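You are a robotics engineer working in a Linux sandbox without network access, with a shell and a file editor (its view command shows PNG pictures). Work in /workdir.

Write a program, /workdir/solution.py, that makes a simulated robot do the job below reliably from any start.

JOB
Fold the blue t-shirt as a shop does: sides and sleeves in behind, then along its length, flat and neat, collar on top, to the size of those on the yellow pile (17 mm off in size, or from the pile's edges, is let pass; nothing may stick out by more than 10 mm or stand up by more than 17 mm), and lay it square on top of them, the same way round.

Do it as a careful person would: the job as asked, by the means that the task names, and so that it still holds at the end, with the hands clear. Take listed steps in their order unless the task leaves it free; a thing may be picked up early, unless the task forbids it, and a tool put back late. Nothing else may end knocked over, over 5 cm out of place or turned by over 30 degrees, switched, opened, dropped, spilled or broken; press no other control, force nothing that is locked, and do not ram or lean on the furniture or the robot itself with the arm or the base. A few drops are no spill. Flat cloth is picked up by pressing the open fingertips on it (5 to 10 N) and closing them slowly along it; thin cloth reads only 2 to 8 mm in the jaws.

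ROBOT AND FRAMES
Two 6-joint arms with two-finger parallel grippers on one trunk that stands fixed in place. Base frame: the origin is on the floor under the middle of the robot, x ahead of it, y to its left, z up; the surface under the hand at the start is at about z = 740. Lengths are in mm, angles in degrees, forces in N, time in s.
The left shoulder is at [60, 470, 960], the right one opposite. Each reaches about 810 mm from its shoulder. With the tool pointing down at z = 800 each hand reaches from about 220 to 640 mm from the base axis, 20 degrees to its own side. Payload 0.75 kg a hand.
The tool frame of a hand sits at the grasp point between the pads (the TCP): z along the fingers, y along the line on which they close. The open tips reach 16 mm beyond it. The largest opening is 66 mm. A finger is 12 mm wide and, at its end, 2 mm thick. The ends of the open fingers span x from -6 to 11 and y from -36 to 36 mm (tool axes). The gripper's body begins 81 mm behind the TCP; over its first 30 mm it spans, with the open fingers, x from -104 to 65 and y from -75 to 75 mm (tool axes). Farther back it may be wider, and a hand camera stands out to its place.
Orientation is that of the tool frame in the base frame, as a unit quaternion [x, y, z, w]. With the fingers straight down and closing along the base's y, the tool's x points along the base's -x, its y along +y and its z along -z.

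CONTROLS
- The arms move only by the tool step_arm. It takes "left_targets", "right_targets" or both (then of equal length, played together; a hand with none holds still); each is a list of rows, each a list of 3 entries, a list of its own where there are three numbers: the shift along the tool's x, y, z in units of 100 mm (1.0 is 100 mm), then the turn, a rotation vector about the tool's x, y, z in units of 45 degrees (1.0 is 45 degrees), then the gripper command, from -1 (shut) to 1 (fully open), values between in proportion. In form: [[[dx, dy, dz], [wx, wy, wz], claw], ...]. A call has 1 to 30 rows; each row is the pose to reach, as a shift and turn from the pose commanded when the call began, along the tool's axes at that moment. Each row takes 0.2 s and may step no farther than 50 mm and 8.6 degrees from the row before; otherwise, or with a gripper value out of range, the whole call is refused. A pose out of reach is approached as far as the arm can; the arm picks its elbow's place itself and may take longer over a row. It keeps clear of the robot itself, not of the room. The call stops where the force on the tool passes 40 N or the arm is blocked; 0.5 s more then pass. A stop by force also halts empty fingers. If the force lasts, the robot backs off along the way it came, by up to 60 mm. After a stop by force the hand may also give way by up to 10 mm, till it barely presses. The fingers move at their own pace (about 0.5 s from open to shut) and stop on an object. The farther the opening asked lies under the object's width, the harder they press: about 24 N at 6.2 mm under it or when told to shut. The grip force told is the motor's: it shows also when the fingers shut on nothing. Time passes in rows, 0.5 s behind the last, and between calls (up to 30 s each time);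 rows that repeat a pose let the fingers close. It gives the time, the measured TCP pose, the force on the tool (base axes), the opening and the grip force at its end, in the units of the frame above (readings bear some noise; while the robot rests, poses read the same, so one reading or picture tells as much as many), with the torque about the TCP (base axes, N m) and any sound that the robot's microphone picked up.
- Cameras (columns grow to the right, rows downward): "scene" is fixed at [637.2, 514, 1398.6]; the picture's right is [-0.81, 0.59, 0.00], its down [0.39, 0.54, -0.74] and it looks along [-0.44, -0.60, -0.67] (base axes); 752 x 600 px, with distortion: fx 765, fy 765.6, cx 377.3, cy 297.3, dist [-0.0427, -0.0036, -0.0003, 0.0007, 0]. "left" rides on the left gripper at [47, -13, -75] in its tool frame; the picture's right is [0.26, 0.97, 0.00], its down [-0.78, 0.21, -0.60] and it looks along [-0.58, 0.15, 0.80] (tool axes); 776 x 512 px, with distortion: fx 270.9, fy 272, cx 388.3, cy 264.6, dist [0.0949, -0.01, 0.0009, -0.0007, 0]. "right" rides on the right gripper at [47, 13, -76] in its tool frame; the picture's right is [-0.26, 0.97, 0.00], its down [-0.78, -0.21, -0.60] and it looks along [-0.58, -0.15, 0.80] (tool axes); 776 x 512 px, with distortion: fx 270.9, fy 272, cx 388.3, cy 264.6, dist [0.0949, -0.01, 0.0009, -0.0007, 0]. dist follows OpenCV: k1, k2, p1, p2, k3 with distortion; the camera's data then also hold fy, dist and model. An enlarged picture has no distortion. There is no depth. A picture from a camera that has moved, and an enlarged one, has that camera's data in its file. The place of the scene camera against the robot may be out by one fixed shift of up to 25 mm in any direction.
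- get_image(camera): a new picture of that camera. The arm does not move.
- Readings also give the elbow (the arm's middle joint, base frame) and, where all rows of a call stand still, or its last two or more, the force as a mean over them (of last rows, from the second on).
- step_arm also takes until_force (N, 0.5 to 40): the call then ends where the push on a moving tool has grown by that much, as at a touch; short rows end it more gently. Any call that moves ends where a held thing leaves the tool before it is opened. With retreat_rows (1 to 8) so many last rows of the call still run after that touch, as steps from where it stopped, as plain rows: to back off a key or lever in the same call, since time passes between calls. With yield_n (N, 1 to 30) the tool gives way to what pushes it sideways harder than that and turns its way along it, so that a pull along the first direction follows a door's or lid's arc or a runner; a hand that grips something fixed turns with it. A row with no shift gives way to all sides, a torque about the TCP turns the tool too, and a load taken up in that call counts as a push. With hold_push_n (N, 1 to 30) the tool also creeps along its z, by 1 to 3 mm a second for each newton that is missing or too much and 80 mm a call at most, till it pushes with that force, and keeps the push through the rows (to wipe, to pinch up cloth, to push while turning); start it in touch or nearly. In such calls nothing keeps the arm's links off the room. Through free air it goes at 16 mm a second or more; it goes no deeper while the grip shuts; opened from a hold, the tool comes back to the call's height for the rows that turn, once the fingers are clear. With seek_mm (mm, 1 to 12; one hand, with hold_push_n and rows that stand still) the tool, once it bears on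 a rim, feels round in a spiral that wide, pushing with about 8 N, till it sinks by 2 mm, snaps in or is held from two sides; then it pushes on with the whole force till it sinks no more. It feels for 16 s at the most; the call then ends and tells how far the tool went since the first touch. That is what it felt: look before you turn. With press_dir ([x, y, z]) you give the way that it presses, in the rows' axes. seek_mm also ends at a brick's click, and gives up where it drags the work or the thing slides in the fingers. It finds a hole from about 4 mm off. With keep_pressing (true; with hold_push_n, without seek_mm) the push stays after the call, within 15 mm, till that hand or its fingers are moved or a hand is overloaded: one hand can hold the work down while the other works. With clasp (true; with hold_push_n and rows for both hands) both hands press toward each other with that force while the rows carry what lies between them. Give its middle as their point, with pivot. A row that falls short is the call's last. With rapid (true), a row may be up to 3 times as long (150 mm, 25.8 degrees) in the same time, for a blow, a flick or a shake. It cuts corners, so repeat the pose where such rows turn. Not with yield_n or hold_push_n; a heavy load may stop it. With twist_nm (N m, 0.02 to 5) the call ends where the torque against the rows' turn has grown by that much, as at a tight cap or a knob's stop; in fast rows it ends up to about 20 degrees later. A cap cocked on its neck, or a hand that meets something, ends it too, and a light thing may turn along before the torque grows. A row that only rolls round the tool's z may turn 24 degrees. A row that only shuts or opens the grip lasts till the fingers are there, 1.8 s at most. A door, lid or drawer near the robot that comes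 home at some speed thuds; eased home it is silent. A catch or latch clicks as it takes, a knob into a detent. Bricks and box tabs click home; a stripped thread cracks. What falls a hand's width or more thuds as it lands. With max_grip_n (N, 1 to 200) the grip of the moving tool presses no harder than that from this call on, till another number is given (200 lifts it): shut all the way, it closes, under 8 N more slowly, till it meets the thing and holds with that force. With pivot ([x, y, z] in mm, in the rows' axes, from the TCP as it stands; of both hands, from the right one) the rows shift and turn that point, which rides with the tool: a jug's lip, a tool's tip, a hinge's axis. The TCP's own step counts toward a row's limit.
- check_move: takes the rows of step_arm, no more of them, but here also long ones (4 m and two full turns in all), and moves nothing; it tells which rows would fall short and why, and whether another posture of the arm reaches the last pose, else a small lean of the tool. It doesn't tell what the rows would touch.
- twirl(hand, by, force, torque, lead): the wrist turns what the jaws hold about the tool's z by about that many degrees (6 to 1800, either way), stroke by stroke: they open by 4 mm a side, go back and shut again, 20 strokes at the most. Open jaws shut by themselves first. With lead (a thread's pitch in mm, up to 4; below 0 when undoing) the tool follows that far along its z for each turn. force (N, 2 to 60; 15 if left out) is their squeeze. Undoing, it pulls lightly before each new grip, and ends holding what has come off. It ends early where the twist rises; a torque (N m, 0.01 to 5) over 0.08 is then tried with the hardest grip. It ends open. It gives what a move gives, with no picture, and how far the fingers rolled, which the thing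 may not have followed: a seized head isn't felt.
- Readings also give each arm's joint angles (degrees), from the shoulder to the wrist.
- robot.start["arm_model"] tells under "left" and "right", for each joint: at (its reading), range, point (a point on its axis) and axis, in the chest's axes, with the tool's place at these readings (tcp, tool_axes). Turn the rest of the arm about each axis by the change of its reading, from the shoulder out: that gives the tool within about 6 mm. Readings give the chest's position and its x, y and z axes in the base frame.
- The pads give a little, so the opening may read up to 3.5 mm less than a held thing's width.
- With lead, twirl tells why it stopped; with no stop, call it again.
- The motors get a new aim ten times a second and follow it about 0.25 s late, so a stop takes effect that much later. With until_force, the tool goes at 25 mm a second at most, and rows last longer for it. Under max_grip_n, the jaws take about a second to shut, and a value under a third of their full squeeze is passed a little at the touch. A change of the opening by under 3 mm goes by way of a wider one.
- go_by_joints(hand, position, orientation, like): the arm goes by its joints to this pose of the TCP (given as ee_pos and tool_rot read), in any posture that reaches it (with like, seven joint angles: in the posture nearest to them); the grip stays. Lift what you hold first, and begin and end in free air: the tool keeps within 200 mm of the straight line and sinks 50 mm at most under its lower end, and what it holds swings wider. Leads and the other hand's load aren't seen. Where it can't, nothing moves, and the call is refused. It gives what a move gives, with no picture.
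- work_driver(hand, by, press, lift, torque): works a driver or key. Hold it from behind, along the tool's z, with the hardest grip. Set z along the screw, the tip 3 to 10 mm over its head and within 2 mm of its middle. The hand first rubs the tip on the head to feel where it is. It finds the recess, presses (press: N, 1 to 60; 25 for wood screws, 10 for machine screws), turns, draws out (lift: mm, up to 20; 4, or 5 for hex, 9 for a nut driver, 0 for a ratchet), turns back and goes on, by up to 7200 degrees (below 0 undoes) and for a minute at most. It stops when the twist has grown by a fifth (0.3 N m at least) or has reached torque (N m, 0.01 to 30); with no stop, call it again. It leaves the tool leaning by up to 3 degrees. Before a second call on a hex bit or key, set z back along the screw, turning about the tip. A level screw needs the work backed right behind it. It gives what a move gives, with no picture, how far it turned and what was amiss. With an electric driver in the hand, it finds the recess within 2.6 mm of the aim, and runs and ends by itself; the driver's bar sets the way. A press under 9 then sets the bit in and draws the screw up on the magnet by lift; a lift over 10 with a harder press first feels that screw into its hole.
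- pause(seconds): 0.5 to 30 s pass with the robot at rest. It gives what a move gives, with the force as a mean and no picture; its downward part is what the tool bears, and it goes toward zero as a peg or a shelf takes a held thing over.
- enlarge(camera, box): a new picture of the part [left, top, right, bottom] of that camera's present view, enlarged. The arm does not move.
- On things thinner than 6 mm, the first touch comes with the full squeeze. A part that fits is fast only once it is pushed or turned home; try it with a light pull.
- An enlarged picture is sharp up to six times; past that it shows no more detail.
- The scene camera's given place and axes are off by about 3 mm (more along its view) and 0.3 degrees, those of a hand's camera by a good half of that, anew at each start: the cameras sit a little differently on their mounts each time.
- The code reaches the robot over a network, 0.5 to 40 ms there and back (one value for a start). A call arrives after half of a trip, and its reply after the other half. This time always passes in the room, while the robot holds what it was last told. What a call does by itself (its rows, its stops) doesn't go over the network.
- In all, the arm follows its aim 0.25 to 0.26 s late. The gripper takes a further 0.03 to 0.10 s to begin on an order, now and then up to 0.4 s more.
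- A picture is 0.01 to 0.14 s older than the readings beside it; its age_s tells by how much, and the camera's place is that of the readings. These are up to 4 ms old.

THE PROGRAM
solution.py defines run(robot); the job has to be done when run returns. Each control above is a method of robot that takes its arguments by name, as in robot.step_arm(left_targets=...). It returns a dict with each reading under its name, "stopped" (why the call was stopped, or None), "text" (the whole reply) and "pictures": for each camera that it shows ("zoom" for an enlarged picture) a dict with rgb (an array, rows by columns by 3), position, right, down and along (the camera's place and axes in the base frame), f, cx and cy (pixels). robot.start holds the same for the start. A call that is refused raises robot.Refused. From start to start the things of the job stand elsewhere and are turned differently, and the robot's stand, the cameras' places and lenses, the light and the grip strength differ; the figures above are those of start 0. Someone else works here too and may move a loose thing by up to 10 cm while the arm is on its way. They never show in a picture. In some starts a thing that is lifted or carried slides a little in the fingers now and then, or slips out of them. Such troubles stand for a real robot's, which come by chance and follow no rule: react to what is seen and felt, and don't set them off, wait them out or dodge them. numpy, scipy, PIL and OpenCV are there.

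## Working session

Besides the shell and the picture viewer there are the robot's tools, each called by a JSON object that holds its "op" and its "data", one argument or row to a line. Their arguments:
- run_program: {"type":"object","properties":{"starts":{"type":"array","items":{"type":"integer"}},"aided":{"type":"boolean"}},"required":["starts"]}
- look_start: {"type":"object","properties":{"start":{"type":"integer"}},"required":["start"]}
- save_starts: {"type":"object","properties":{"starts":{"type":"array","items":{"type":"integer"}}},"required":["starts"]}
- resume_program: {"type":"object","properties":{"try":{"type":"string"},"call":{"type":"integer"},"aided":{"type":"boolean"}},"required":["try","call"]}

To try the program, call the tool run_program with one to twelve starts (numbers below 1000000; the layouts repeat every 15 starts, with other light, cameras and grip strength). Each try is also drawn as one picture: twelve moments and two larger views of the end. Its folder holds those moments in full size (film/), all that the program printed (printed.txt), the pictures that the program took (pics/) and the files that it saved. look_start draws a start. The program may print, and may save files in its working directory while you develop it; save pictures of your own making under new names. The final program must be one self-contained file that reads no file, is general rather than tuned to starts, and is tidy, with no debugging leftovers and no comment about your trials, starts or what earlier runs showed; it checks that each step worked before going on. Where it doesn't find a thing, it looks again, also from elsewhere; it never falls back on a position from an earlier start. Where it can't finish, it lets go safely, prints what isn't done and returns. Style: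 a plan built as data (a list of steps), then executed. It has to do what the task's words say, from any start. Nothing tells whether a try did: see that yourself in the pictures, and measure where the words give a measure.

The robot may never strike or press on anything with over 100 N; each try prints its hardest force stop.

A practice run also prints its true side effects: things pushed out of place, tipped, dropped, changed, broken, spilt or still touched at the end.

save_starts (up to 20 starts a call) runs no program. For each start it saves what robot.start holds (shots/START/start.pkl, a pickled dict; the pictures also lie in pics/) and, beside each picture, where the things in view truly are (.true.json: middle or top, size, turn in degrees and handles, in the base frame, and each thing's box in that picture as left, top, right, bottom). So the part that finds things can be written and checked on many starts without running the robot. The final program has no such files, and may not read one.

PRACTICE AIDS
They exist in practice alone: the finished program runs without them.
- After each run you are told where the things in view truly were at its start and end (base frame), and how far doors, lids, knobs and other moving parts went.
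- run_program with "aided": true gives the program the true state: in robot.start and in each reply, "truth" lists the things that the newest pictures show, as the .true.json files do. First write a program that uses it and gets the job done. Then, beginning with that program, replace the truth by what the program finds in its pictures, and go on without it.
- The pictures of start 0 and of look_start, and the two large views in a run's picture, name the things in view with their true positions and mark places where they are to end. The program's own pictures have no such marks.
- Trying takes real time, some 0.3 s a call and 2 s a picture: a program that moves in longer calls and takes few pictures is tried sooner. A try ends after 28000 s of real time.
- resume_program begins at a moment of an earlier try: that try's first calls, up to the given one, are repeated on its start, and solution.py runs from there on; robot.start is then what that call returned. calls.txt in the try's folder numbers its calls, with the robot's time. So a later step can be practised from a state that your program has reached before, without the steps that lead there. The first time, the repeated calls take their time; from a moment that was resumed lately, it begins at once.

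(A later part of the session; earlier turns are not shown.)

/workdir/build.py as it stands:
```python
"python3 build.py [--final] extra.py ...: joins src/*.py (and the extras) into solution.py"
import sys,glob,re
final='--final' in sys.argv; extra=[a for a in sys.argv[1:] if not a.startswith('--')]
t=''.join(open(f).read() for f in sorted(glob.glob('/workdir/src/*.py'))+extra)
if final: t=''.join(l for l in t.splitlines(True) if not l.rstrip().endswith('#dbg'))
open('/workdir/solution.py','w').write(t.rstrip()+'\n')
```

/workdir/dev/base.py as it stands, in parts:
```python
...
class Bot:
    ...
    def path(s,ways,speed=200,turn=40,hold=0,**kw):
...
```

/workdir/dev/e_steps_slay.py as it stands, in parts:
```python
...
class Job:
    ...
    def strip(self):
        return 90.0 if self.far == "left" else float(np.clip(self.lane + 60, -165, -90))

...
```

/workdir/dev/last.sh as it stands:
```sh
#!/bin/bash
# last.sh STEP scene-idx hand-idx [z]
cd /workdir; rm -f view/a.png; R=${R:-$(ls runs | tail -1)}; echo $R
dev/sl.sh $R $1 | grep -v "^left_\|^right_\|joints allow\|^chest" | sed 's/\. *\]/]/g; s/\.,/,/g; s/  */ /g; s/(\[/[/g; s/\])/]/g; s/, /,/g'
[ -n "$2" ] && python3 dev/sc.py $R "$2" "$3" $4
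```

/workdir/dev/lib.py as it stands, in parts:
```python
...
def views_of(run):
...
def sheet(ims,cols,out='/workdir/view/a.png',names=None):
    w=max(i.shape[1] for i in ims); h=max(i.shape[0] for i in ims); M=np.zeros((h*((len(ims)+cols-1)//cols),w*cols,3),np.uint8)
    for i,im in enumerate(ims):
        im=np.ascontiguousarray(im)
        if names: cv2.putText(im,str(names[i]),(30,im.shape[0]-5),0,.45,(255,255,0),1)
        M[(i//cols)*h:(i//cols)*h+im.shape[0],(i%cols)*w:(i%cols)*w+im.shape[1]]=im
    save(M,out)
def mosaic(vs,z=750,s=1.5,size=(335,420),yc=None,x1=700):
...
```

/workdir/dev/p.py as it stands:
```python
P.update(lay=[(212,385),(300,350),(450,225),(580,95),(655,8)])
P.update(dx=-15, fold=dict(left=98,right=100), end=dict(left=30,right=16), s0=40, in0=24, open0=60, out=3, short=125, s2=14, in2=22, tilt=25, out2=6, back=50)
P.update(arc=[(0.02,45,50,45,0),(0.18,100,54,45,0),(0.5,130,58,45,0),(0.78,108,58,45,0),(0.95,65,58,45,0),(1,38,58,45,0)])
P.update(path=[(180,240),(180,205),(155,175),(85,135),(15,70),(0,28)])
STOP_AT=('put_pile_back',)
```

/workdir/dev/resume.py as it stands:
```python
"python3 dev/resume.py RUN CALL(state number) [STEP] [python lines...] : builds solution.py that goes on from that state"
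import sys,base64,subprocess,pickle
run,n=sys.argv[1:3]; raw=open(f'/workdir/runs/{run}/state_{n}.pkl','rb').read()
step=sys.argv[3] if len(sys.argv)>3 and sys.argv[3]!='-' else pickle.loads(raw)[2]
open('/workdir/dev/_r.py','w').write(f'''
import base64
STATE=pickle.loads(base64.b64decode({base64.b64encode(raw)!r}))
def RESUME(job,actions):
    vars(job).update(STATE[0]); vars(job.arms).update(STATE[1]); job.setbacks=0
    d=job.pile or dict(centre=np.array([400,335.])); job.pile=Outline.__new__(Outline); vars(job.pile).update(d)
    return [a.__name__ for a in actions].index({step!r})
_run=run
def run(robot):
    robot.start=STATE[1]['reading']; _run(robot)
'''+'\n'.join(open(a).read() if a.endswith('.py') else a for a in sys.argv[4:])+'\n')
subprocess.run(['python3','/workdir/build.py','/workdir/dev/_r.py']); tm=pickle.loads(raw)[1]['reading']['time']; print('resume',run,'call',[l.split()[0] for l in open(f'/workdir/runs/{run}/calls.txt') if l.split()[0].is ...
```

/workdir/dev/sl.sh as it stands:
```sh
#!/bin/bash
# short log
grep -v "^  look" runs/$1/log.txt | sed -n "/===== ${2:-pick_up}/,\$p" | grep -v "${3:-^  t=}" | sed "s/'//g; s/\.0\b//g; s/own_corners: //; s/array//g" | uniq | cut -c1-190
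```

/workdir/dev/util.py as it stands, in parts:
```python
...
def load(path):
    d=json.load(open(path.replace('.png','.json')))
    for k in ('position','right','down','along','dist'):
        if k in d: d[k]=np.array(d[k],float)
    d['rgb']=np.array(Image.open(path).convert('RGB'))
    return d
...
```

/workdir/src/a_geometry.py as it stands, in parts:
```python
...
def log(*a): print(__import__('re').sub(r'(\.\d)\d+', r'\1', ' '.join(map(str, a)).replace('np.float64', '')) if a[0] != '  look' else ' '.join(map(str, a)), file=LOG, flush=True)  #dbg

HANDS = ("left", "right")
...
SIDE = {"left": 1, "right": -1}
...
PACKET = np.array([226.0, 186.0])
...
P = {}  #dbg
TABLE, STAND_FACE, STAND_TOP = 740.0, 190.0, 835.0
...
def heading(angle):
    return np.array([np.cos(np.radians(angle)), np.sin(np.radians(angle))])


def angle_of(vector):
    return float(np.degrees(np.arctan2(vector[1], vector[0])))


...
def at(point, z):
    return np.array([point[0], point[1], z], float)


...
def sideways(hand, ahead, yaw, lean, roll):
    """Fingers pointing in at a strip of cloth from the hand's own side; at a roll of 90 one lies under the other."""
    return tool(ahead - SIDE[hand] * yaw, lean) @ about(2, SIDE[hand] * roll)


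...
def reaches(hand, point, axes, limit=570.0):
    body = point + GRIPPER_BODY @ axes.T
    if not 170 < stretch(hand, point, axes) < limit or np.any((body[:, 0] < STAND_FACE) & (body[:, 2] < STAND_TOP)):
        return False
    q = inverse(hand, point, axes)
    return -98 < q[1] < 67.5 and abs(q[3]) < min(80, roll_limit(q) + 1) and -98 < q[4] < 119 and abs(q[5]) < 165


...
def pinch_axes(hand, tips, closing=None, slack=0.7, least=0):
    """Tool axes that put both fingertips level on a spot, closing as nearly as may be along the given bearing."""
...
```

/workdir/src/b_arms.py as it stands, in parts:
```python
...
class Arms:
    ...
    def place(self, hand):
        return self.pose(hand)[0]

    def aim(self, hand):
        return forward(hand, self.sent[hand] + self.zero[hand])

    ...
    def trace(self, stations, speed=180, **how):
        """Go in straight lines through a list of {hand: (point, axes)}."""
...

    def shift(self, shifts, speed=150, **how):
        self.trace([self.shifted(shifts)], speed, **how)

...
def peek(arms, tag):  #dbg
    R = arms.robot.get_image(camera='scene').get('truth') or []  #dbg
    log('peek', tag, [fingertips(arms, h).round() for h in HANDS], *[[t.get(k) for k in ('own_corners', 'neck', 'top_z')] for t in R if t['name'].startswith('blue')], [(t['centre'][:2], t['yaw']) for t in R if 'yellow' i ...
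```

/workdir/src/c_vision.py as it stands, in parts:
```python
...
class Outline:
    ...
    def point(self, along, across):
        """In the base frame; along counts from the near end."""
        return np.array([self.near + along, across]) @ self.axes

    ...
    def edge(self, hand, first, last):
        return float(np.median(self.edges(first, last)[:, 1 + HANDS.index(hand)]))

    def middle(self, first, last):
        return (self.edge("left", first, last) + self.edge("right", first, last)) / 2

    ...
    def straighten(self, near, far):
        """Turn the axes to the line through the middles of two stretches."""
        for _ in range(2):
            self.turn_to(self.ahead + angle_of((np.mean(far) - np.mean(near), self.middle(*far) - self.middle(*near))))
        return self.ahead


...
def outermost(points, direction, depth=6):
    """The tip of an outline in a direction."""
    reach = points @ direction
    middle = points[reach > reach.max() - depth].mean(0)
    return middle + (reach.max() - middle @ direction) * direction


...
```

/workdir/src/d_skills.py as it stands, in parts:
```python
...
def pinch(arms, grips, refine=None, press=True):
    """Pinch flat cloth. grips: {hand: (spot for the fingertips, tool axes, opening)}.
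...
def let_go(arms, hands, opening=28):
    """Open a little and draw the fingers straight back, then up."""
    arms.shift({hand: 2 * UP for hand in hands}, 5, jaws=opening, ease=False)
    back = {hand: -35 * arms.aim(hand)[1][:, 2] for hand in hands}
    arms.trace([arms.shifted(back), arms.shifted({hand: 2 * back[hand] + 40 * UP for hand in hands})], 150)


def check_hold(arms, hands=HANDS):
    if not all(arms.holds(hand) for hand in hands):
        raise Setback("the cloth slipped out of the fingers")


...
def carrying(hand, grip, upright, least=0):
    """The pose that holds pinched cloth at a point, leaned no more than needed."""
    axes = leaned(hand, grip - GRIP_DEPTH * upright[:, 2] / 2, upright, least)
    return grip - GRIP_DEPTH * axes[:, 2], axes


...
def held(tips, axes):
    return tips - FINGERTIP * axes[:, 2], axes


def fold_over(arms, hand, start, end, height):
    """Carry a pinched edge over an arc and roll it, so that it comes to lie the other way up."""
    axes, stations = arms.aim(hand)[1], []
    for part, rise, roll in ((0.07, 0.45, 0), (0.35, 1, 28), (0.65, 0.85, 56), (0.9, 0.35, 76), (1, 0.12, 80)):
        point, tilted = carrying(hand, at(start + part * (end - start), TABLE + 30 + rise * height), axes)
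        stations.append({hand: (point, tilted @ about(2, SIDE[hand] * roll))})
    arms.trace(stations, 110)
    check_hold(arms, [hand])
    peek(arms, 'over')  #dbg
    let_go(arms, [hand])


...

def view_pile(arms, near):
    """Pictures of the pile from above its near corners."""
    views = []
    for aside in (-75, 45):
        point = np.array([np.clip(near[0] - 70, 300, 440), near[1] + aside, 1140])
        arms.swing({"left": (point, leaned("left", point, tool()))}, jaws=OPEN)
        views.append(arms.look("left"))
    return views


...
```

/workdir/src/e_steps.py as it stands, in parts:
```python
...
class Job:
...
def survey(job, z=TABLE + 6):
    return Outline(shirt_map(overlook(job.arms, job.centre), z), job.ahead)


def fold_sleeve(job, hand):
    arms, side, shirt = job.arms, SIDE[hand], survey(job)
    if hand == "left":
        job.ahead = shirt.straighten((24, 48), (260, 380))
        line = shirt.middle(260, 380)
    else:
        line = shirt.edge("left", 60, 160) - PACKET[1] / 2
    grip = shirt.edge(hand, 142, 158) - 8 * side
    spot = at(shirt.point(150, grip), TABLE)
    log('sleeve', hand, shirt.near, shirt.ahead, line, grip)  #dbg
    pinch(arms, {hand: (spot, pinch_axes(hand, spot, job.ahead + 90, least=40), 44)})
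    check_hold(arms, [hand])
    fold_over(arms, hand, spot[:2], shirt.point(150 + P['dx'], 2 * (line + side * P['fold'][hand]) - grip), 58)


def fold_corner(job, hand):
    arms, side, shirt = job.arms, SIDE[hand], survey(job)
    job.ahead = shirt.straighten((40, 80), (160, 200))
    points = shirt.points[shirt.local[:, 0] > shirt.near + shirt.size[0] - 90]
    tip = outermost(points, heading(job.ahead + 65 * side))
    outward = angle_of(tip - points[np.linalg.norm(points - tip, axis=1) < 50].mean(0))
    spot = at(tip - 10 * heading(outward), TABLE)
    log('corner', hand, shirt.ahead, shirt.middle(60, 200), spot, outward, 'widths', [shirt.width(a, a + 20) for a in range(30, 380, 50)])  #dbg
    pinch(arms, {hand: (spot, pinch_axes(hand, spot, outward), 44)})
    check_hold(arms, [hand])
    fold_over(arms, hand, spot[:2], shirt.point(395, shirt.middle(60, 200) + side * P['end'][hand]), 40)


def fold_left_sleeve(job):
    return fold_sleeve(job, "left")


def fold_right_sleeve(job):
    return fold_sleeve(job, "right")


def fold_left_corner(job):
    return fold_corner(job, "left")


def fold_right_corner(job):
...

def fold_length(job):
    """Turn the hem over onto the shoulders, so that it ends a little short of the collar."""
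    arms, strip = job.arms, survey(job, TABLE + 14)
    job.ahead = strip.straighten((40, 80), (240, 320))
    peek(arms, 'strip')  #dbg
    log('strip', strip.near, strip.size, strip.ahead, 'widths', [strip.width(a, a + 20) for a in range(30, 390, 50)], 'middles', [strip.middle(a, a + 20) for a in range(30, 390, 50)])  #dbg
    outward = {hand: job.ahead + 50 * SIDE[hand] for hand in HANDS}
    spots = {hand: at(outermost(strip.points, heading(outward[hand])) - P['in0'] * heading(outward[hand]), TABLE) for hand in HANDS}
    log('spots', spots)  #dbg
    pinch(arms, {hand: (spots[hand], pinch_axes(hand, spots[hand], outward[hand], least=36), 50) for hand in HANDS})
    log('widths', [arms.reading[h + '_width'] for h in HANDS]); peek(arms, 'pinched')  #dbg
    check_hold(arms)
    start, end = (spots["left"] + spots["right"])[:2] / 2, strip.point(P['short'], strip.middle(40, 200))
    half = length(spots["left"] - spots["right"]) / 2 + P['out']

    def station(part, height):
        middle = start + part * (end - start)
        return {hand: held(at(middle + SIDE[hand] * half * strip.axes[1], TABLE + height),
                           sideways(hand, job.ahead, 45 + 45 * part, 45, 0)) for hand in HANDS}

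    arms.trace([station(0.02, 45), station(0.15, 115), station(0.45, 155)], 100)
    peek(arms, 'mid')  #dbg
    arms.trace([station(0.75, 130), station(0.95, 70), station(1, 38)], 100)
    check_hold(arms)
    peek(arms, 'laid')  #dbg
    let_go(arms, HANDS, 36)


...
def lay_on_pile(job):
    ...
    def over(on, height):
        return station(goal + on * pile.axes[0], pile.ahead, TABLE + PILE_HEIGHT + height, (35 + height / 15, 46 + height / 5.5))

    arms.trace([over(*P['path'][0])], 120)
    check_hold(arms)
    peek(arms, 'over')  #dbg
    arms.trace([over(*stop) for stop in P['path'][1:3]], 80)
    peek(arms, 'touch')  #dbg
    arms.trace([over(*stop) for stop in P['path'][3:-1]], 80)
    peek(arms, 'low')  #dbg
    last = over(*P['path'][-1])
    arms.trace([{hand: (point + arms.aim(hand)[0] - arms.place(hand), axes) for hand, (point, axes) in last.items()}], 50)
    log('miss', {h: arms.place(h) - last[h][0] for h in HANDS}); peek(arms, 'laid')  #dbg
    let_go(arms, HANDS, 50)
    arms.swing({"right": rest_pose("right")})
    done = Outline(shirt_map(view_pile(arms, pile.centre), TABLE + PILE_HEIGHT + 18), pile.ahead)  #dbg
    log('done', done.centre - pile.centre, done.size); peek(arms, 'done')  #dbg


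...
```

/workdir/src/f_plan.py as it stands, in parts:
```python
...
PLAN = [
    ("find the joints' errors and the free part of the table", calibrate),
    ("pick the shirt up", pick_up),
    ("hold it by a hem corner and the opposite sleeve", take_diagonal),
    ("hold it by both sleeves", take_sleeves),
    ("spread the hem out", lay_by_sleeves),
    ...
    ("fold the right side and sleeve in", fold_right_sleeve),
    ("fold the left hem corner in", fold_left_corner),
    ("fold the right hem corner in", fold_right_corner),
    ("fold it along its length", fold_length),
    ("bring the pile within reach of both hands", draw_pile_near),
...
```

View /workdir/view/a.png

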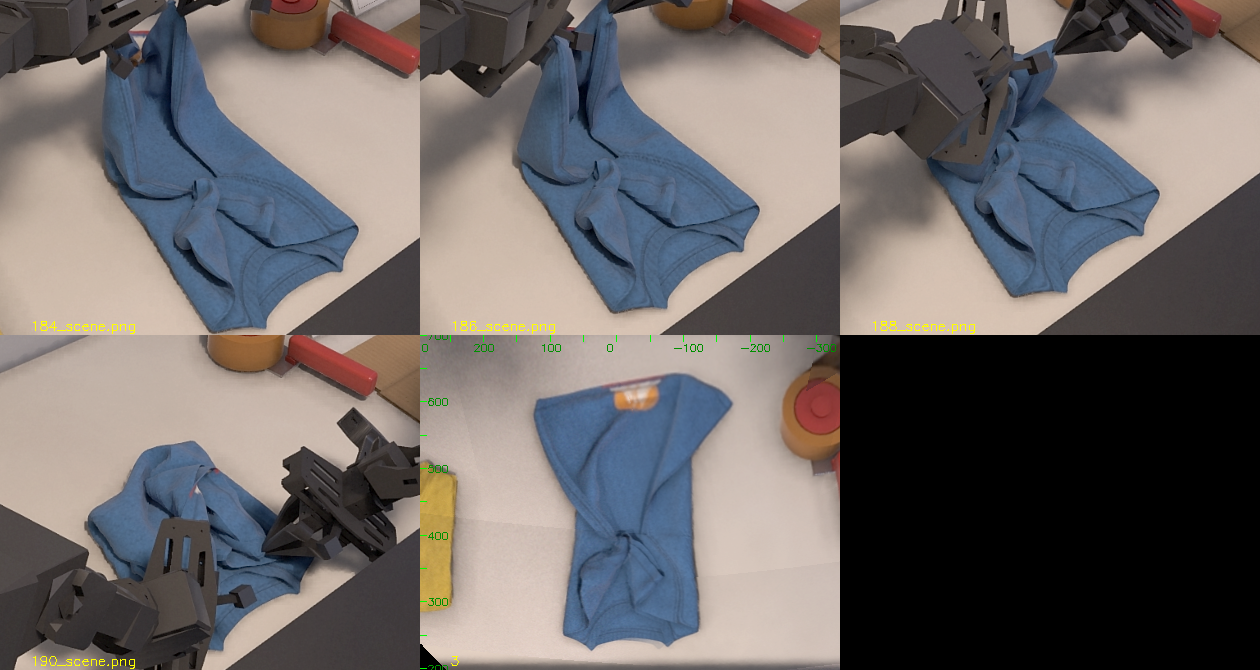

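```bash
cd /workdir; cat > dev/e3.py <<'E'
def sleeve_fold(job, hand):
    arms, side, shirt = job.arms, SIDE[hand], survey(job)
    if hand == "left":
        job.ahead = shirt.straighten((24, 48), (260, 380))
        line = shirt.middle(260, 380)
    else:
        line = shirt.edge("left", 60, 160) - 93
    a = P['sa']
    grip = shirt.edge(hand, a - 8, a + 8) - 5 * side
    spot = at(shirt.point(a, grip), TABLE)
    pinch(arms, {hand: (spot, pinch_axes(hand, spot, job.ahead + 90), 34)})
    check_hold(arms, [hand])
    start, end, axes = spot[:2], shirt.point(a + P['dx'], 2 * (line + side * P['fold'][hand]) - grip), arms.aim(hand)[1]
    log('sleeve', line, start, end, arms.reading[hand + '_width'])
    arms.trace([{hand: carrying(hand, at(start + part * (end - start), TABLE + height), axes)}
                for part, height in ((0.06, 50), (0.3, 95), (0.6, 95), (0.88, 62), (1, 30))], 110)
    peek(arms, 'over')
    let_go(arms, [hand])
def s1(job): sleeve_fold(job, 'left')
def s2(job): sleeve_fold(job, 'right')
def corners(job):
    arms, shirt = job.arms, survey(job, TABLE + 8)
    job.ahead = shirt.straighten((40, 80), (160, 200))
    line = shirt.middle(60, 200)
    hem = shirt.points[shirt.local[:, 0] > shirt.near + shirt.size[0] - 100]
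    grips, outward = {}, {}
    for hand in HANDS:
        tip = outermost(hem, heading(job.ahead + 65 * SIDE[hand]))
        outward[hand] = angle_of(tip - hem[np.linalg.norm(hem - tip, axis=1) < 50].mean(0))
        spot = at(tip - 8 * heading(outward[hand]), TABLE)
        grips[hand] = spot, pinch_axes(hand, spot, outward[hand]), 34
    pinch(arms, grips)
    log('widths', [arms.reading[h + '_width'] for h in HANDS], shirt.near, shirt.size, line); peek(arms, 'pinched')
    check_hold(arms)
    def station(along, across, height, yaw, lean, roll):
        return {h: held(at(shirt.point(along, line + SIDE[h] * across), TABLE + height), sideways(h, job.ahead, yaw, lean, roll)) for h in HANDS}
    for group in P['tube']:
        arms.trace([station(*s) for s in group], 100); peek(arms, 'tube')
    check_hold(arms)
    let_go(arms, HANDS)
def s5(job): survey(job); peek(job.arms, 'end')
PLAN[:] = [('x', f) for f in (s1, s2, corners, s5)]
P.update(sa=125, dx=-8, fold=dict(left=100, right=100))
P['tube'] = [[(372, 135, 50, 32, 42, 0), (360, 85, 100, 38, 46, -30), (365, 36, 110, 42, 52, -70)],
             [(395, 30, 75, 42, 58, -90), (412, 28, 42, 42, 58, -90)]]
E
python3 dev/resume.py 040_start7 6 s1 dev/p.py dev/e3.py
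```

```text
resume 040_start7 call ['108'] s1
```

{"op": "resume_program", "data": {
  "try": "040_start7",
  "call": 108,
  "aided": true
}}

```text
start 7: the program ran to its end; ended at 257 s after 44 calls; force stops 0; side effects: boat tee is still touched; picture: runs/073_start7/film.png
truly, at the start (base frame, mm): blue t-shirt middle [423.0, 50.0, 768.0], its own corners (two of the hem, then the upper outer ends) [[493.0, 16.0, 742.0], [396.0, 16.0, 741.0], [459.0, 129.0, 741.0], [460.0, 83.0, 777.0]], the middle of its top edge [447.0, 87.0, 769.0], 22% lying open; folded yellow t-shirt middle [399.0, 338.0, 771.0], turned -90.0 degrees; folded yellow t-shirt middle [409.0, 341.0, 750.0], turned -93.0 degrees; red tape gun middle [539.0, -306.0, 769.0], turned 10.0 degrees
truly, at the end (base frame, mm): blue t-shirt middle [432.0, -14.0, 749.0], its own corners (two of the hem, then the upper outer ends) [[634.0, -170.0, 746.0], [619.0, 119.0, 752.0], [305.0, 32.0, 753.0], [341.0, -49.0, 760.0]], the middle of its top edge [242.0, -9.0, 742.0], 61% lying open; red tape gun middle [539.0, -306.0, 769.0], turned 10.0 degrees; folded yellow t-shirt middle [399.0, 338.0, 771.0], turned -90.0 degrees; brown carton left top flap middle [435.0, -455.0, 749.0], turned to 0.0 degrees (shut 90.0, open 0.0); brown carton front top flap middle [439.0, -490.0, 742.0], turned to 0.0 degrees (shut 90.0, open 0.0); brown carton left wall middle [345.0, -455.0, 749.0], turned to 2.0 degrees (shut 90.0, open 0.0); brown carton middle [345.0, -490.0, 742.0], turned -90.0 degrees; leaflet middle [629.0, -595.0, 873.0], turned -90.0 degrees
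truly, parts that move: brown carton left top flap turns from 90 (shut) to 0 (open) degrees: 0 at the start, 0 to 0 on the way, 0 at the end; brown carton front top flap turns from 90 (shut) to 0 (open) degrees: 0 at the start, 0 to 0 on the way, 0 at the end; brown carton left wall turns from 90 (shut) to 0 (open) degrees: 2 at the start, 2 to 2 on the way, 2 at the end; light switch rocker turns from -7 (shut) to 7 (open) degrees: 7 at the start, 7 to 7 on the way, 7 at the end; brown carton left bottom flap turns from 90 (shut) to 0 (open) degrees: 0 at the start, 0 to 0 on the way, 0 at the end; brown carton front bottom flap turns from 90 (shut) to 0 (open) degrees: 0 at the start, 0 to 0 on the way, 0 at the end
x: the cloth slipped out of the fingers
```

```bash
cd /workdir; dev/last.sh s1 "[1,3,4]" "[[4,5,6,7],[8,9,10,11],[-4,-3,-2,-1]]" 755 | grep -v truth | cut -c1-220
```

```text
073_start7
===== s1 call 1 t 201.9
pinch miss {left: [1.1,0.9,1.4]}
sleeve 2.6 [360. 169.1] [344.2 3.4] 3.2
peek over [[345,11,758],[ 293,-201,1157]] [[[658,-170,742],[625,131,752],[313,36,756],[342,-195,741]],[244,2,742],781] [[399,338],-90)]
===== s2 call 17 t 222.1
pinch miss {right: [-1.2,-0.3,6.4]}
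sleeve -1 [ 340.1 -206.7] [340.5 -27.6] 3.6
peek over [[ 296,136,1154],[338,-37,758]] [[[630,-173,745],[620,129,752],[306,28,756],[335,-41,755]],[242,-9,742],782] [[399,338],-90)]
===== corners call 32 t 241.9
pinch miss {left: [ 2.2,-1. ,3.1],right: [ 0.7,-1.2,6.5]}
widths [2.7,0] 223.4 [428.2 307] -11.3
peek pinched [[614,118,743],[ 627,-171,747]] [[[634,-170,746],[619,119,752],[305,32,753],[341,-49,760]],[242,-9,742],786] [[399,338],-90)]
SETBACK the cloth slipped out of the fingers
```

View /workdir/view/a.png

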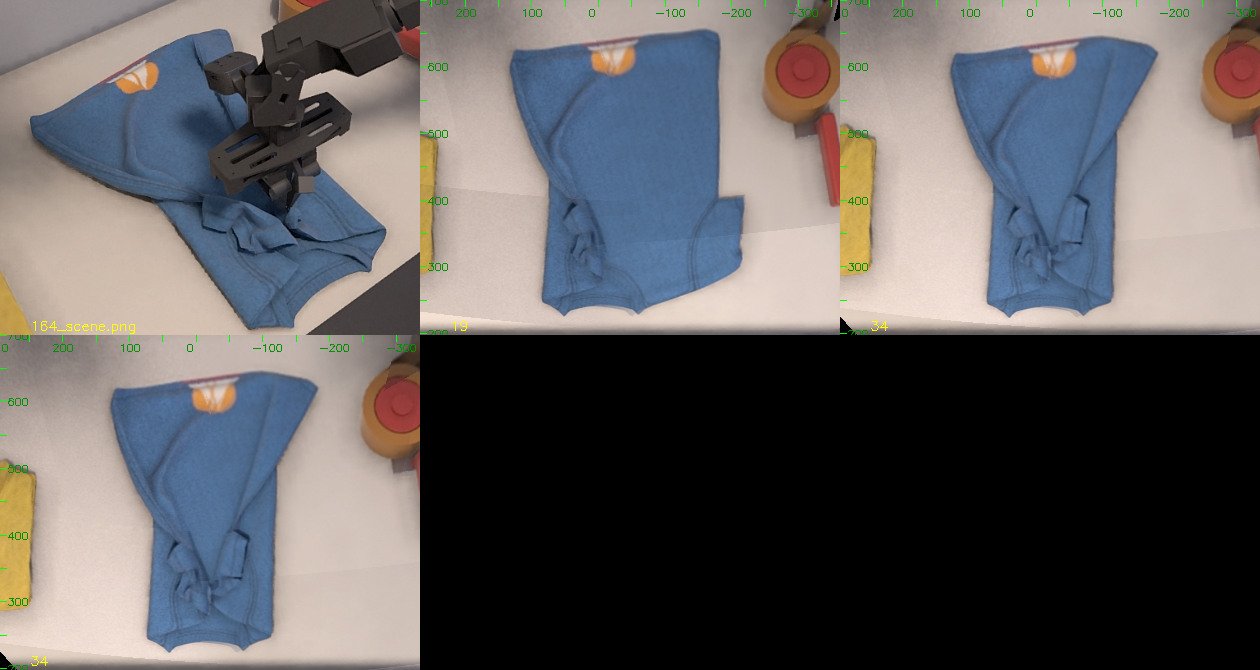

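```bash
cd /workdir; sed -i 's/tip - 8 \* heading/tip - 12 * heading/; s/outward\[hand\]), 34/outward[hand]), 44/' dev/e3.py; python3 dev/resume.py 073_start7 32 corners dev/p.py dev/e3.py
```

```text
resume 073_start7 call ['139'] corners
```

{"op": "resume_program", "data": {
  "try": "073_start7",
  "call": 139,
  "aided": true
}}

```text
start 7: the program ran to its end; ended at 276 s after 26 calls; force stops 0; side effects: none; picture: runs/074_start7/film.png
truly, at the start (base frame, mm): blue t-shirt middle [423.0, 50.0, 768.0], its own corners (two of the hem, then the upper outer ends) [[493.0, 16.0, 742.0], [396.0, 16.0, 741.0], [459.0, 129.0, 741.0], [460.0, 83.0, 777.0]], the middle of its top edge [447.0, 87.0, 769.0], 22% lying open; folded yellow t-shirt middle [399.0, 338.0, 771.0], turned -90.0 degrees; folded yellow t-shirt middle [409.0, 341.0, 750.0], turned -93.0 degrees; red tape gun middle [539.0, -306.0, 769.0], turned 10.0 degrees
truly, at the end (base frame, mm): blue t-shirt middle [438.0, -22.0, 749.0], its own corners (two of the hem, then the upper outer ends) [[614.0, -69.0, 768.0], [637.0, -14.0, 757.0], [314.0, 26.0, 759.0], [349.0, -49.0, 761.0]], the middle of its top edge [246.0, -8.0, 742.0], 48% lying open
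truly, parts that move: brown carton left top flap turns from 90 (shut) to 0 (open) degrees: 0 at the start, 0 to 0 on the way, 0 at the end; brown carton front top flap turns from 90 (shut) to 0 (open) degrees: 0 at the start, 0 to 0 on the way, 0 at the end; brown carton left wall turns from 90 (shut) to 0 (open) degrees: 2 at the start, 2 to 2 on the way, 2 at the end; brown carton left bottom flap turns from 90 (shut) to 0 (open) degrees: 0 at the start, 0 to 0 on the way, 0 at the end; brown carton front bottom flap turns from 90 (shut) to 0 (open) degrees: 0 at the start, 0 to 0 on the way, 0 at the end; light switch rocker turns from -7 (shut) to 7 (open) degrees: 7 at the start, 7 to 7 on the way, 7 at the end
```

```bash
cd /workdir; dev/last.sh corners "[0,1,2,3]" "[[-4,-3,-2,-1]]" 755 | grep -v truth | cut -c1-220
```

```text
074_start7
===== corners call 1 t 241.9
pinch miss {left: [ 2.8,-1. ,3.9],right: [ 1.3,-1.5,6.7]}
widths [2.7,1.9] 223 [429.2 306.8] -8.8
peek pinched [[610,113,744],[ 625,-166,746]] [[[629,-169,744],[616,114,753],[307,31,753],[346,-50,760]],[243,-10,742],786] [[399,338],-90)]
peek tube [[586,11,833],[581,-75,834]] [[[575,-71,823],[591,20,838],[310,26,759],[347,-49,761]],[243,-10,742],850] [[399,338],-90)]
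peek tube [[628,-6,767],[626,-66,765]] [[[618,-56,757],[633,4,771],[314,26,759],[349,-49,761]],[246,-8,742],783] [[399,338],-90)]
===== s5 call 20 t 270.5
peek end [[ 296,133,1152],[ 297,-199,1157]] [[[614,-69,768],[637,-14,757],[314,26,759],[349,-49,761]],[246,-8,742],777] []
===== end call 27
```

View /workdir/view/a.png

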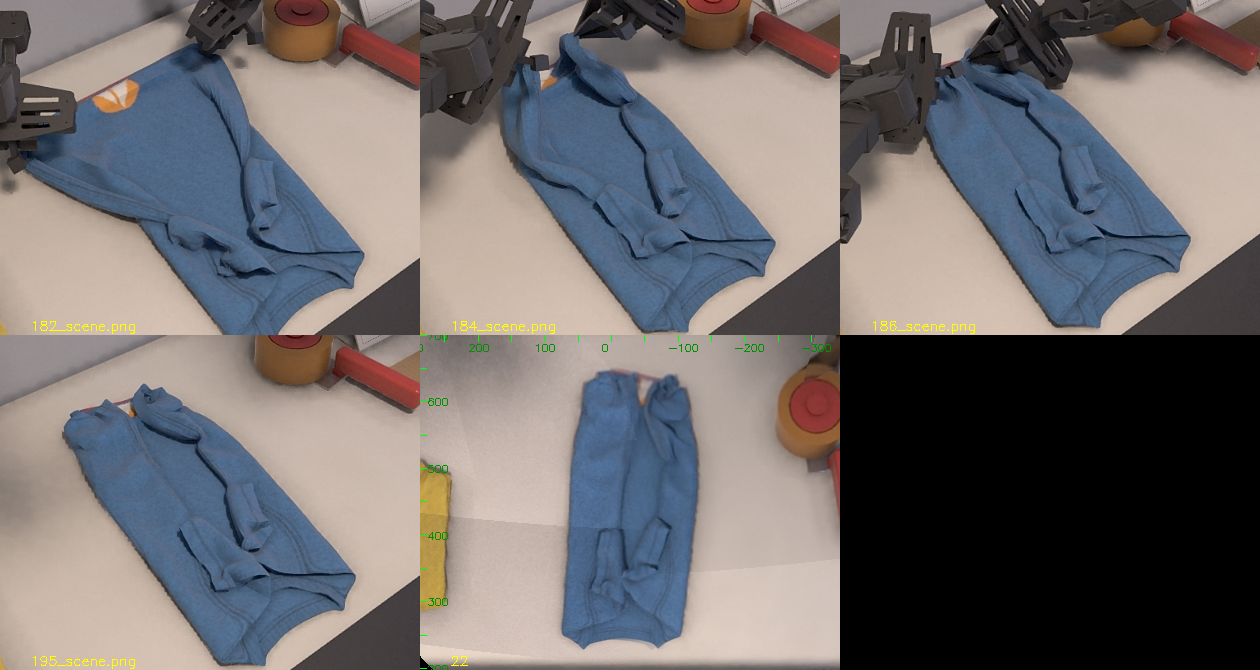

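```bash
cd /workdir; python3 - <<'E'
s=open('src/e_steps.py').read()
a=s.index("    outward = {hand: job.ahead + 50 * SIDE[hand] for hand in HANDS}\n    spots = {hand: at(outermost(strip"); b=s.index("    log('spots', spots)")
s=s[:a]+'''    outward = {hand: job.ahead + 35 * SIDE[hand] for hand in HANDS}
    line = strip.middle(strip.size[0] - 50, strip.size[0] - 25)
    ends = {hand: outermost(strip.points[np.abs(strip.local[:, 1] - line - SIDE[hand] * P['across0']) < 8], strip.axes[0]) for hand in HANDS}
    spots = {hand: at(ends[hand] - P['in0'] * strip.axes[0], TABLE) for hand in HANDS}
'''+s[b:]
s=s.replace("sideways(hand, job.ahead, 45 + 45 * part, 45, 0)","sideways(hand, job.ahead, 48 + 32 * part, 48 - 12 * part, 0)")
open('src/e_steps.py','w').write(s)
E
cat > dev/p.py <<'E'
P.update(lay=[(212,385),(300,350),(450,225),(580,95),(655,8)])
P.update(across0=45, in0=16, out=2, short=90, s2=14, in2=22, tilt=25, out2=6, back=50)
P.update(path=[(180,250),(180,225),(155,190),(85,140),(15,72),(0,28)])
STOP_AT=('put_pile_back',)
E
python3 dev/resume.py 074_start7 20 fold_length dev/p.py
```

```text
resume 074_start7 call ['158'] fold_length
```

{"op": "resume_program", "data": {
  "try": "074_start7",
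  "call": 158,
  "aided": true
}}

```text
start 7: the program ran to its end; ended at 276 s after 7 calls; force stops 0; side effects: none; picture: runs/075_start7/film.png
truly, at the start (base frame, mm): blue t-shirt middle [423.0, 50.0, 768.0], its own corners (two of the hem, then the upper outer ends) [[493.0, 16.0, 742.0], [396.0, 16.0, 741.0], [459.0, 129.0, 741.0], [460.0, 83.0, 777.0]], the middle of its top edge [447.0, 87.0, 769.0], 22% lying open; folded yellow t-shirt middle [399.0, 338.0, 771.0], turned -90.0 degrees; folded yellow t-shirt middle [409.0, 341.0, 750.0], turned -93.0 degrees; red tape gun middle [539.0, -306.0, 769.0], turned 10.0 degrees
truly, at the end (base frame, mm): blue t-shirt middle [438.0, -22.0, 749.0], its own corners (two of the hem, then the upper outer ends) [[614.0, -69.0, 768.0], [637.0, -14.0, 757.0], [314.0, 26.0, 759.0], [349.0, -49.0, 761.0]], the middle of its top edge [246.0, -8.0, 742.0], 48% lying open
truly, parts that move: brown carton left wall turns from 90 (shut) to 0 (open) degrees: 2 at the start, 2 to 2 on the way, 2 at the end; brown carton left bottom flap turns from 90 (shut) to 0 (open) degrees: 0 at the start, 0 to 0 on the way, 0 at the end; brown carton left top flap turns from 90 (shut) to 0 (open) degrees: 0 at the start, 0 to 0 on the way, 0 at the end; brown carton front top flap turns from 90 (shut) to 0 (open) degrees: 0 at the start, 0 to 0 on the way, 0 at the end; light switch rocker turns from -7 (shut) to 7 (open) degrees: 7 at the start, 7 to 7 on the way, 7 at the end
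fold it along its length: the left hand cannot pinch at [630.   8. 740.]
```

```bash
cd /workdir; dev/last.sh fold_length "[2,3,-7,-5,-4,-3,-2,-1]" "[[-2,-1]]" 800 | grep -v truth | cut -c1-220
```

```text
075_start7
===== fold_length call 1 t 270.5
peek strip [[ 297,133,1150],[ 297,-199,1157]] [[[614,-69,768],[637,-14,757],[314,26,759],[349,-49,761]],[246,-8,742],777] []
strip 226.8 [417.9 192.4] -4.4 widths [175.7,178.6,181.2,183.9,187.6,184.2,166.5,148.5] middles [4.8,3.3,2.5,3.4,3.4,4.7,8,12.8]
spots {left: [630.3,7.9,740],right: [622.4,-84.3,740]}
SETBACK the left hand cannot pinch at [630. 8. 740]
```

View /workdir/view/a.png

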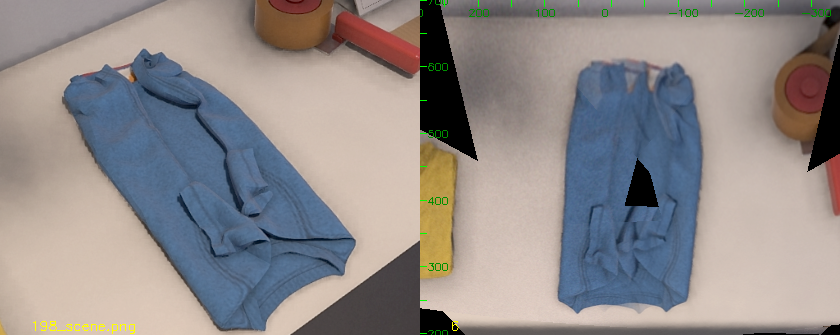

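```bash
cd /workdir; python3 - <<'E'
import re
s=open('src/e_steps.py').read()
a=s.index('def fold_sleeve('); b=s.index('def fold_length')
s=s[:a]+'''def fold_sleeve(job, hand):
    """Carry the cuff over an arc, as far as it takes to bring the fold to the packet's edge."""
    arms, side, shirt = job.arms, SIDE[hand], survey(job)
    if hand == "left":
        job.ahead = shirt.straighten((24, 48), (260, 380))
        line = shirt.middle(260, 380)
    else:
        line = shirt.edge("left", 60, 160) - PACKET[1] / 2
    grip = shirt.edge(hand, 117, 133) - 5 * side
    start, end = shirt.point(125, grip), shirt.point(125 + P['dx'], 2 * (line + side * P['fold'][hand]) - grip)
    axes = pinch_axes(hand, at(start, TABLE), job.ahead + 90)
    pinch(arms, {hand: (at(start, TABLE), axes, 34)})
    log('sleeve', line, start, end, arms.reading[hand + '_width'])  #dbg
    check_hold(arms, [hand])
    arms.trace([{hand: carrying(hand, at(start + part * (end - start), TABLE + height), axes)}
                for part, height in ((0.06, 50), (0.3, 95), (0.6, 95), (0.88, 62), (1, 30))], 110)
    check_hold(arms, [hand])
    let_go(arms, [hand])


def fold_left_sleeve(job):
    return fold_sleeve(job, "left")


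def fold_right_sleeve(job):
    return fold_sleeve(job, "right")


def fold_sides(job):
    """Bring both hem corners in over the back and draw the side seams taut."""
    arms, shirt = job.arms, survey(job, TABLE + 8)
    job.ahead = shirt.straighten((40, 80), (160, 200))
    hem = shirt.points[shirt.local[:, 0] > shirt.near + shirt.size[0] - 100]
    grips = {}
    for hand in HANDS:
        tip = outermost(hem, heading(job.ahead + 65 * SIDE[hand]))
        outward = angle_of(tip - hem[np.linalg.norm(hem - tip, axis=1) < 50].mean(0))
        spot = at(tip - 12 * heading(outward), TABLE)
        grips[hand] = spot, pinch_axes(hand, spot, outward), 44
    collar, middle = shirt.point(0, shirt.middle(30, 110)), (grips["left"][0] + grips["right"][0])[:2] / 2
    job.ahead = angle_of(middle - collar)
    axes = np.array([heading(job.ahead), heading(job.ahead + 90)])
    pinch(arms, grips)
    log('widths', [arms.reading[h + '_width'] for h in HANDS], collar, middle, job.ahead); peek(arms, 'pinched')  #dbg
    check_hold(arms)

    def station(along, across, height, yaw, lean, roll):
        return {hand: held(at(collar + np.array([along, SIDE[hand] * across]) @ axes, TABLE + height),
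                           sideways(hand, 0, yaw, lean, roll)) for hand in HANDS}

    arms.trace([station(*stop) for stop in P['tube'][:-1]], 100)
    arms.trace([arms.trued(station(*P['tube'][-1]))], 60)
    check_hold(arms)
    peek(arms, 'taut')  #dbg
    let_go(arms, HANDS)


'''+s[b:]
s=s.replace('''    last = over(*P['path'][-1])
    arms.trace([{hand: (point + arms.aim(hand)[0] - arms.place(hand), axes) for hand, (point, axes) in last.items()}], 50)''','''    last = over(*P['path'][-1])
    arms.trace([arms.trued(last)], 50)''')
open('src/e_steps.py','w').write(s)
s=open('src/b_arms.py').read()
s=s.replace('''    def shift(self, shifts''','''    def trued(self, goals):
        """Aims that make up for the joints' present lag and sag."""
        return {hand: (point + self.aim(hand)[0] - self.place(hand), axes) for hand, (point, axes) in goals.items()}

    def shift(self, shifts''')
open('src/b_arms.py','w').write(s)
s=open('src/f_plan.py').read()
s=s.replace('''    ("fold the left hem corner in", fold_left_corner),
    ("fold the right hem corner in", fold_right_corner),
''','''    ("fold both sides in down to the hem", fold_sides),
''')
open('src/f_plan.py','w').write(s)
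s=open('src/a_geometry.py').read()
s=s.replace('q[1] < 67.5','q[1] < 69')
open('src/a_geometry.py','w').write(s)
s=open('src/d_skills.py').read()
a=s.index('def fold_over'); b=s.index('def view_pile')
s=s[:a]+s[b:]
open('src/d_skills.py','w').write(s)
E
cat > dev/p.py <<'E'
P.update(lay=[(212,385),(300,350),(450,225),(580,95),(655,8)])
P.update(dx=-8, fold=dict(left=100, right=100))
P['tube'] = [(372, 135, 50, 32, 42, 0), (360, 85, 100, 36, 46, -30), (368, 36, 110, 38, 52, -70), (398, 32, 78, 38, 58, -90), (422, 32, 38, 38, 58, -90)]
P.update(across0=52, in0=16, out=2, short=90, s2=14, in2=22, tilt=25, out2=6, back=50)
P.update(path=[(180,250),(180,225),(155,190),(85,140),(15,72),(0,28)])
STOP_AT=('put_pile_back',)
E
python3 dev/resume.py 073_start7 32 fold_sides dev/p.py
```

```text
resume 073_start7 call ['139'] fold_sides
```

{"op": "resume_program", "data": {
  "try": "073_start7",
  "call": 139,
  "aided": true
}}

```text
start 7: the program ran to its end; ended at 280 s after 25 calls; force stops 0; side effects: none; picture: runs/076_start7/film.png
truly, at the start (base frame, mm): blue t-shirt middle [423.0, 50.0, 768.0], its own corners (two of the hem, then the upper outer ends) [[493.0, 16.0, 742.0], [396.0, 16.0, 741.0], [459.0, 129.0, 741.0], [460.0, 83.0, 777.0]], the middle of its top edge [447.0, 87.0, 769.0], 22% lying open; folded yellow t-shirt middle [399.0, 338.0, 771.0], turned -90.0 degrees; folded yellow t-shirt middle [409.0, 341.0, 750.0], turned -93.0 degrees; red tape gun middle [539.0, -306.0, 769.0], turned 10.0 degrees
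truly, at the end (base frame, mm): blue t-shirt middle [456.0, -19.0, 749.0], its own corners (two of the hem, then the upper outer ends) [[638.0, -52.0, 773.0], [664.0, -20.0, 752.0], [333.0, 29.0, 759.0], [364.0, -47.0, 761.0]], the middle of its top edge [263.0, -5.0, 742.0], 49% lying open
truly, parts that move: brown carton left wall turns from 90 (shut) to 0 (open) degrees: 2 at the start, 2 to 2 on the way, 2 at the end; brown carton left bottom flap turns from 90 (shut) to 0 (open) degrees: 0 at the start, 0 to 0 on the way, 0 at the end; light switch rocker turns from -7 (shut) to 7 (open) degrees: 7 at the start, 7 to 7 on the way, 7 at the end; brown carton left top flap turns from 90 (shut) to 0 (open) degrees: 0 at the start, 0 to 0 on the way, 0 at the end; brown carton front top flap turns from 90 (shut) to 0 (open) degrees: 0 at the start, 0 to 0 on the way, 0 at the end
fold it along its length: the left hand cannot pinch at [660.  16. 740.]
```

```bash
cd /workdir; dev/last.sh fold_sides "[2,4,-8,-6,-5,-4,-2,-1]" "[[-2,-1]]" 800 | grep -v truth | cut -c1-220
```

```text
076_start7
===== fold_sides call 1 t 241.9
pinch miss {left: [3. ,2.1,2.8],right: [ 1.8,-0.8,7.2]}
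widths [2.9,2] [222.9 -18.6] [613.8 -25.3] -0.9
peek pinched [[611,115,743],[ 624,-165,746]] [[[629,-167,743],[618,116,753],[309,32,753],[345,-49,760]],[243,-9,742],786] [[399,338],-90)]
peek taut [[647,6,778],[646,-60,776]] [[[637,-49,766],[652,17,782],[334,29,759],[364,-47,760]],[263,-5,742],797] [[399,338],-90)]
===== fold_length call 19 t 274.6
peek strip [[ 296,133,1151],[ 297,-199,1157]] [[[638,-52,773],[664,-20,752],[333,29,759],[364,-47,761]],[263,-5,742],776] []
strip 245.4 [429.4 190.6] -3.6 widths [176.2,179.4,183.4,186,184.5,179.5,167,152.4] middles [4.5,2.4,0.6,1,0.9,4.6,9.6,9.5]
spots {left: [660.2,15.7,740],right: [630. ,-82.1,740]}
SETBACK the left hand cannot pinch at [660. 16. 740]
```

View /workdir/view/a.png

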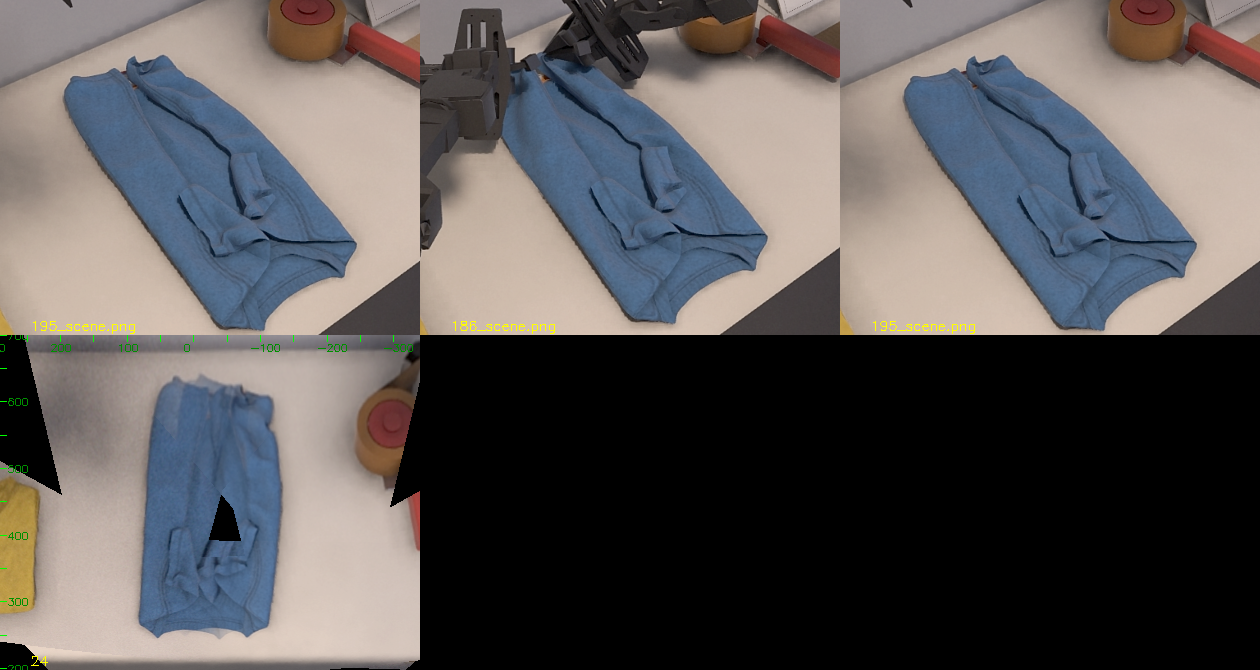

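```bash
cd /workdir; grep "#1[0-3] \|#[6-9] " runs/076_start7/log.txt | cut -c1-170; python3 -c "
import sys; sys.path.insert(0,'dev')
from lib import *
fs=sorted(glob.glob('runs/076_start7/pics/*scene.png')); ims=[]
for f in fs:
    im=load(f)['rgb'][210:400,30:290]; ims.append(np.uint8(255*(cv2.resize(im,None,fx=2.2,fy=2.2,interpolation=cv2.INTER_CUBIC)/255.)**.6))
V=views_of('/workdir/runs/076_start7')
ims.append(np.uint8(255*(mosaic(V[-3:-2],755,s=.6,size=(418,572),yc=-30)/255.)**.6))
sheet(ims,2)"
```

```text
  t=249.3 r=8 #8 l [599. 119. 829.] err [-6.6 -2.2 -7.4] rot 2 w 64.4 F [-0.7, -0.7, 2.5] q [-33.  50.  60.  -1.  42.   2.]
  t=249.3 r=8 #8 r [ 616. -168.  830.] err [ -5.2   1.8 -11.6] rot 2 w 64.3 F [-5.2, -3.0, 2.6] q [29. 50. 59. -2. 47.  6.]
  t=250.2 r=8 #9 l [599. 119. 794.] err [-7.7 -2.7 -8.2] rot 1 w 64.4 F [0.3, -1.5, 2.0] q [-33.  53.  61.  -1.  38.   2.]
  t=250.2 r=8 #9 r [ 616. -168.  795.] err [-5.   1.3 -6.7] rot 1 w 64.3 F [1.4, 0.1, 1.8] q [29. 53. 60. -3. 43.  6.]
  t=250.9 r=9 #10 l [607. 122. 818.] err [-10.5   0.7 -24.4] rot 2 w 43.5 F [-4.0, 2.5, -1.0] q [-32.  52.  58.  -1.  42.   2.]
  t=250.9 r=9 #10 r [ 621. -169.  816.] err [-10.7  -2.6 -23.9] rot 3 w 44.2 F [-4.4, -0.9, -0.7] q [29. 52. 58. -2. 47.  5.]
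  t=252.4 r=12 #11 l [607. 122. 767.] err [-5.9  0.1 -9.2] rot 1 w 43.5 F [-7.8, 5.0, 4.9] q [-32.  57.  58.  -1.  36.   3.]
  t=252.4 r=12 #11 r [ 621. -169.  765.] err [-3.2  0.4 -3.6] rot 1 w 44.2 F [-5.1, -2.4, 6.0] q [29. 57. 58. -2. 41.  5.]
  t=253.2 r=15 #12 l [607. 122. 763.] err [-4.9 -0.6 -5.6] rot 1 w 43.5 F [-6.1, 4.2, 7.4] q [-32.  58.  58.  -1.  36.   3.]
  t=265.4 r=64 #13 l [607. 122. 763.] err [-2.8 -2.1 -5.2] rot 0 w 2.9 F [-3.0, 0.5, 6.1] q [-32.  58.  58.  -1.  36.   3.]
  t=265.4 r=65 #13 r [ 621. -169.  765.] err [-2.6  1.2 -4.9] rot 1 w 2.0 F [-2.3, -0.4, 5.8] q [29. 57. 58. -2. 41.  5.]
```

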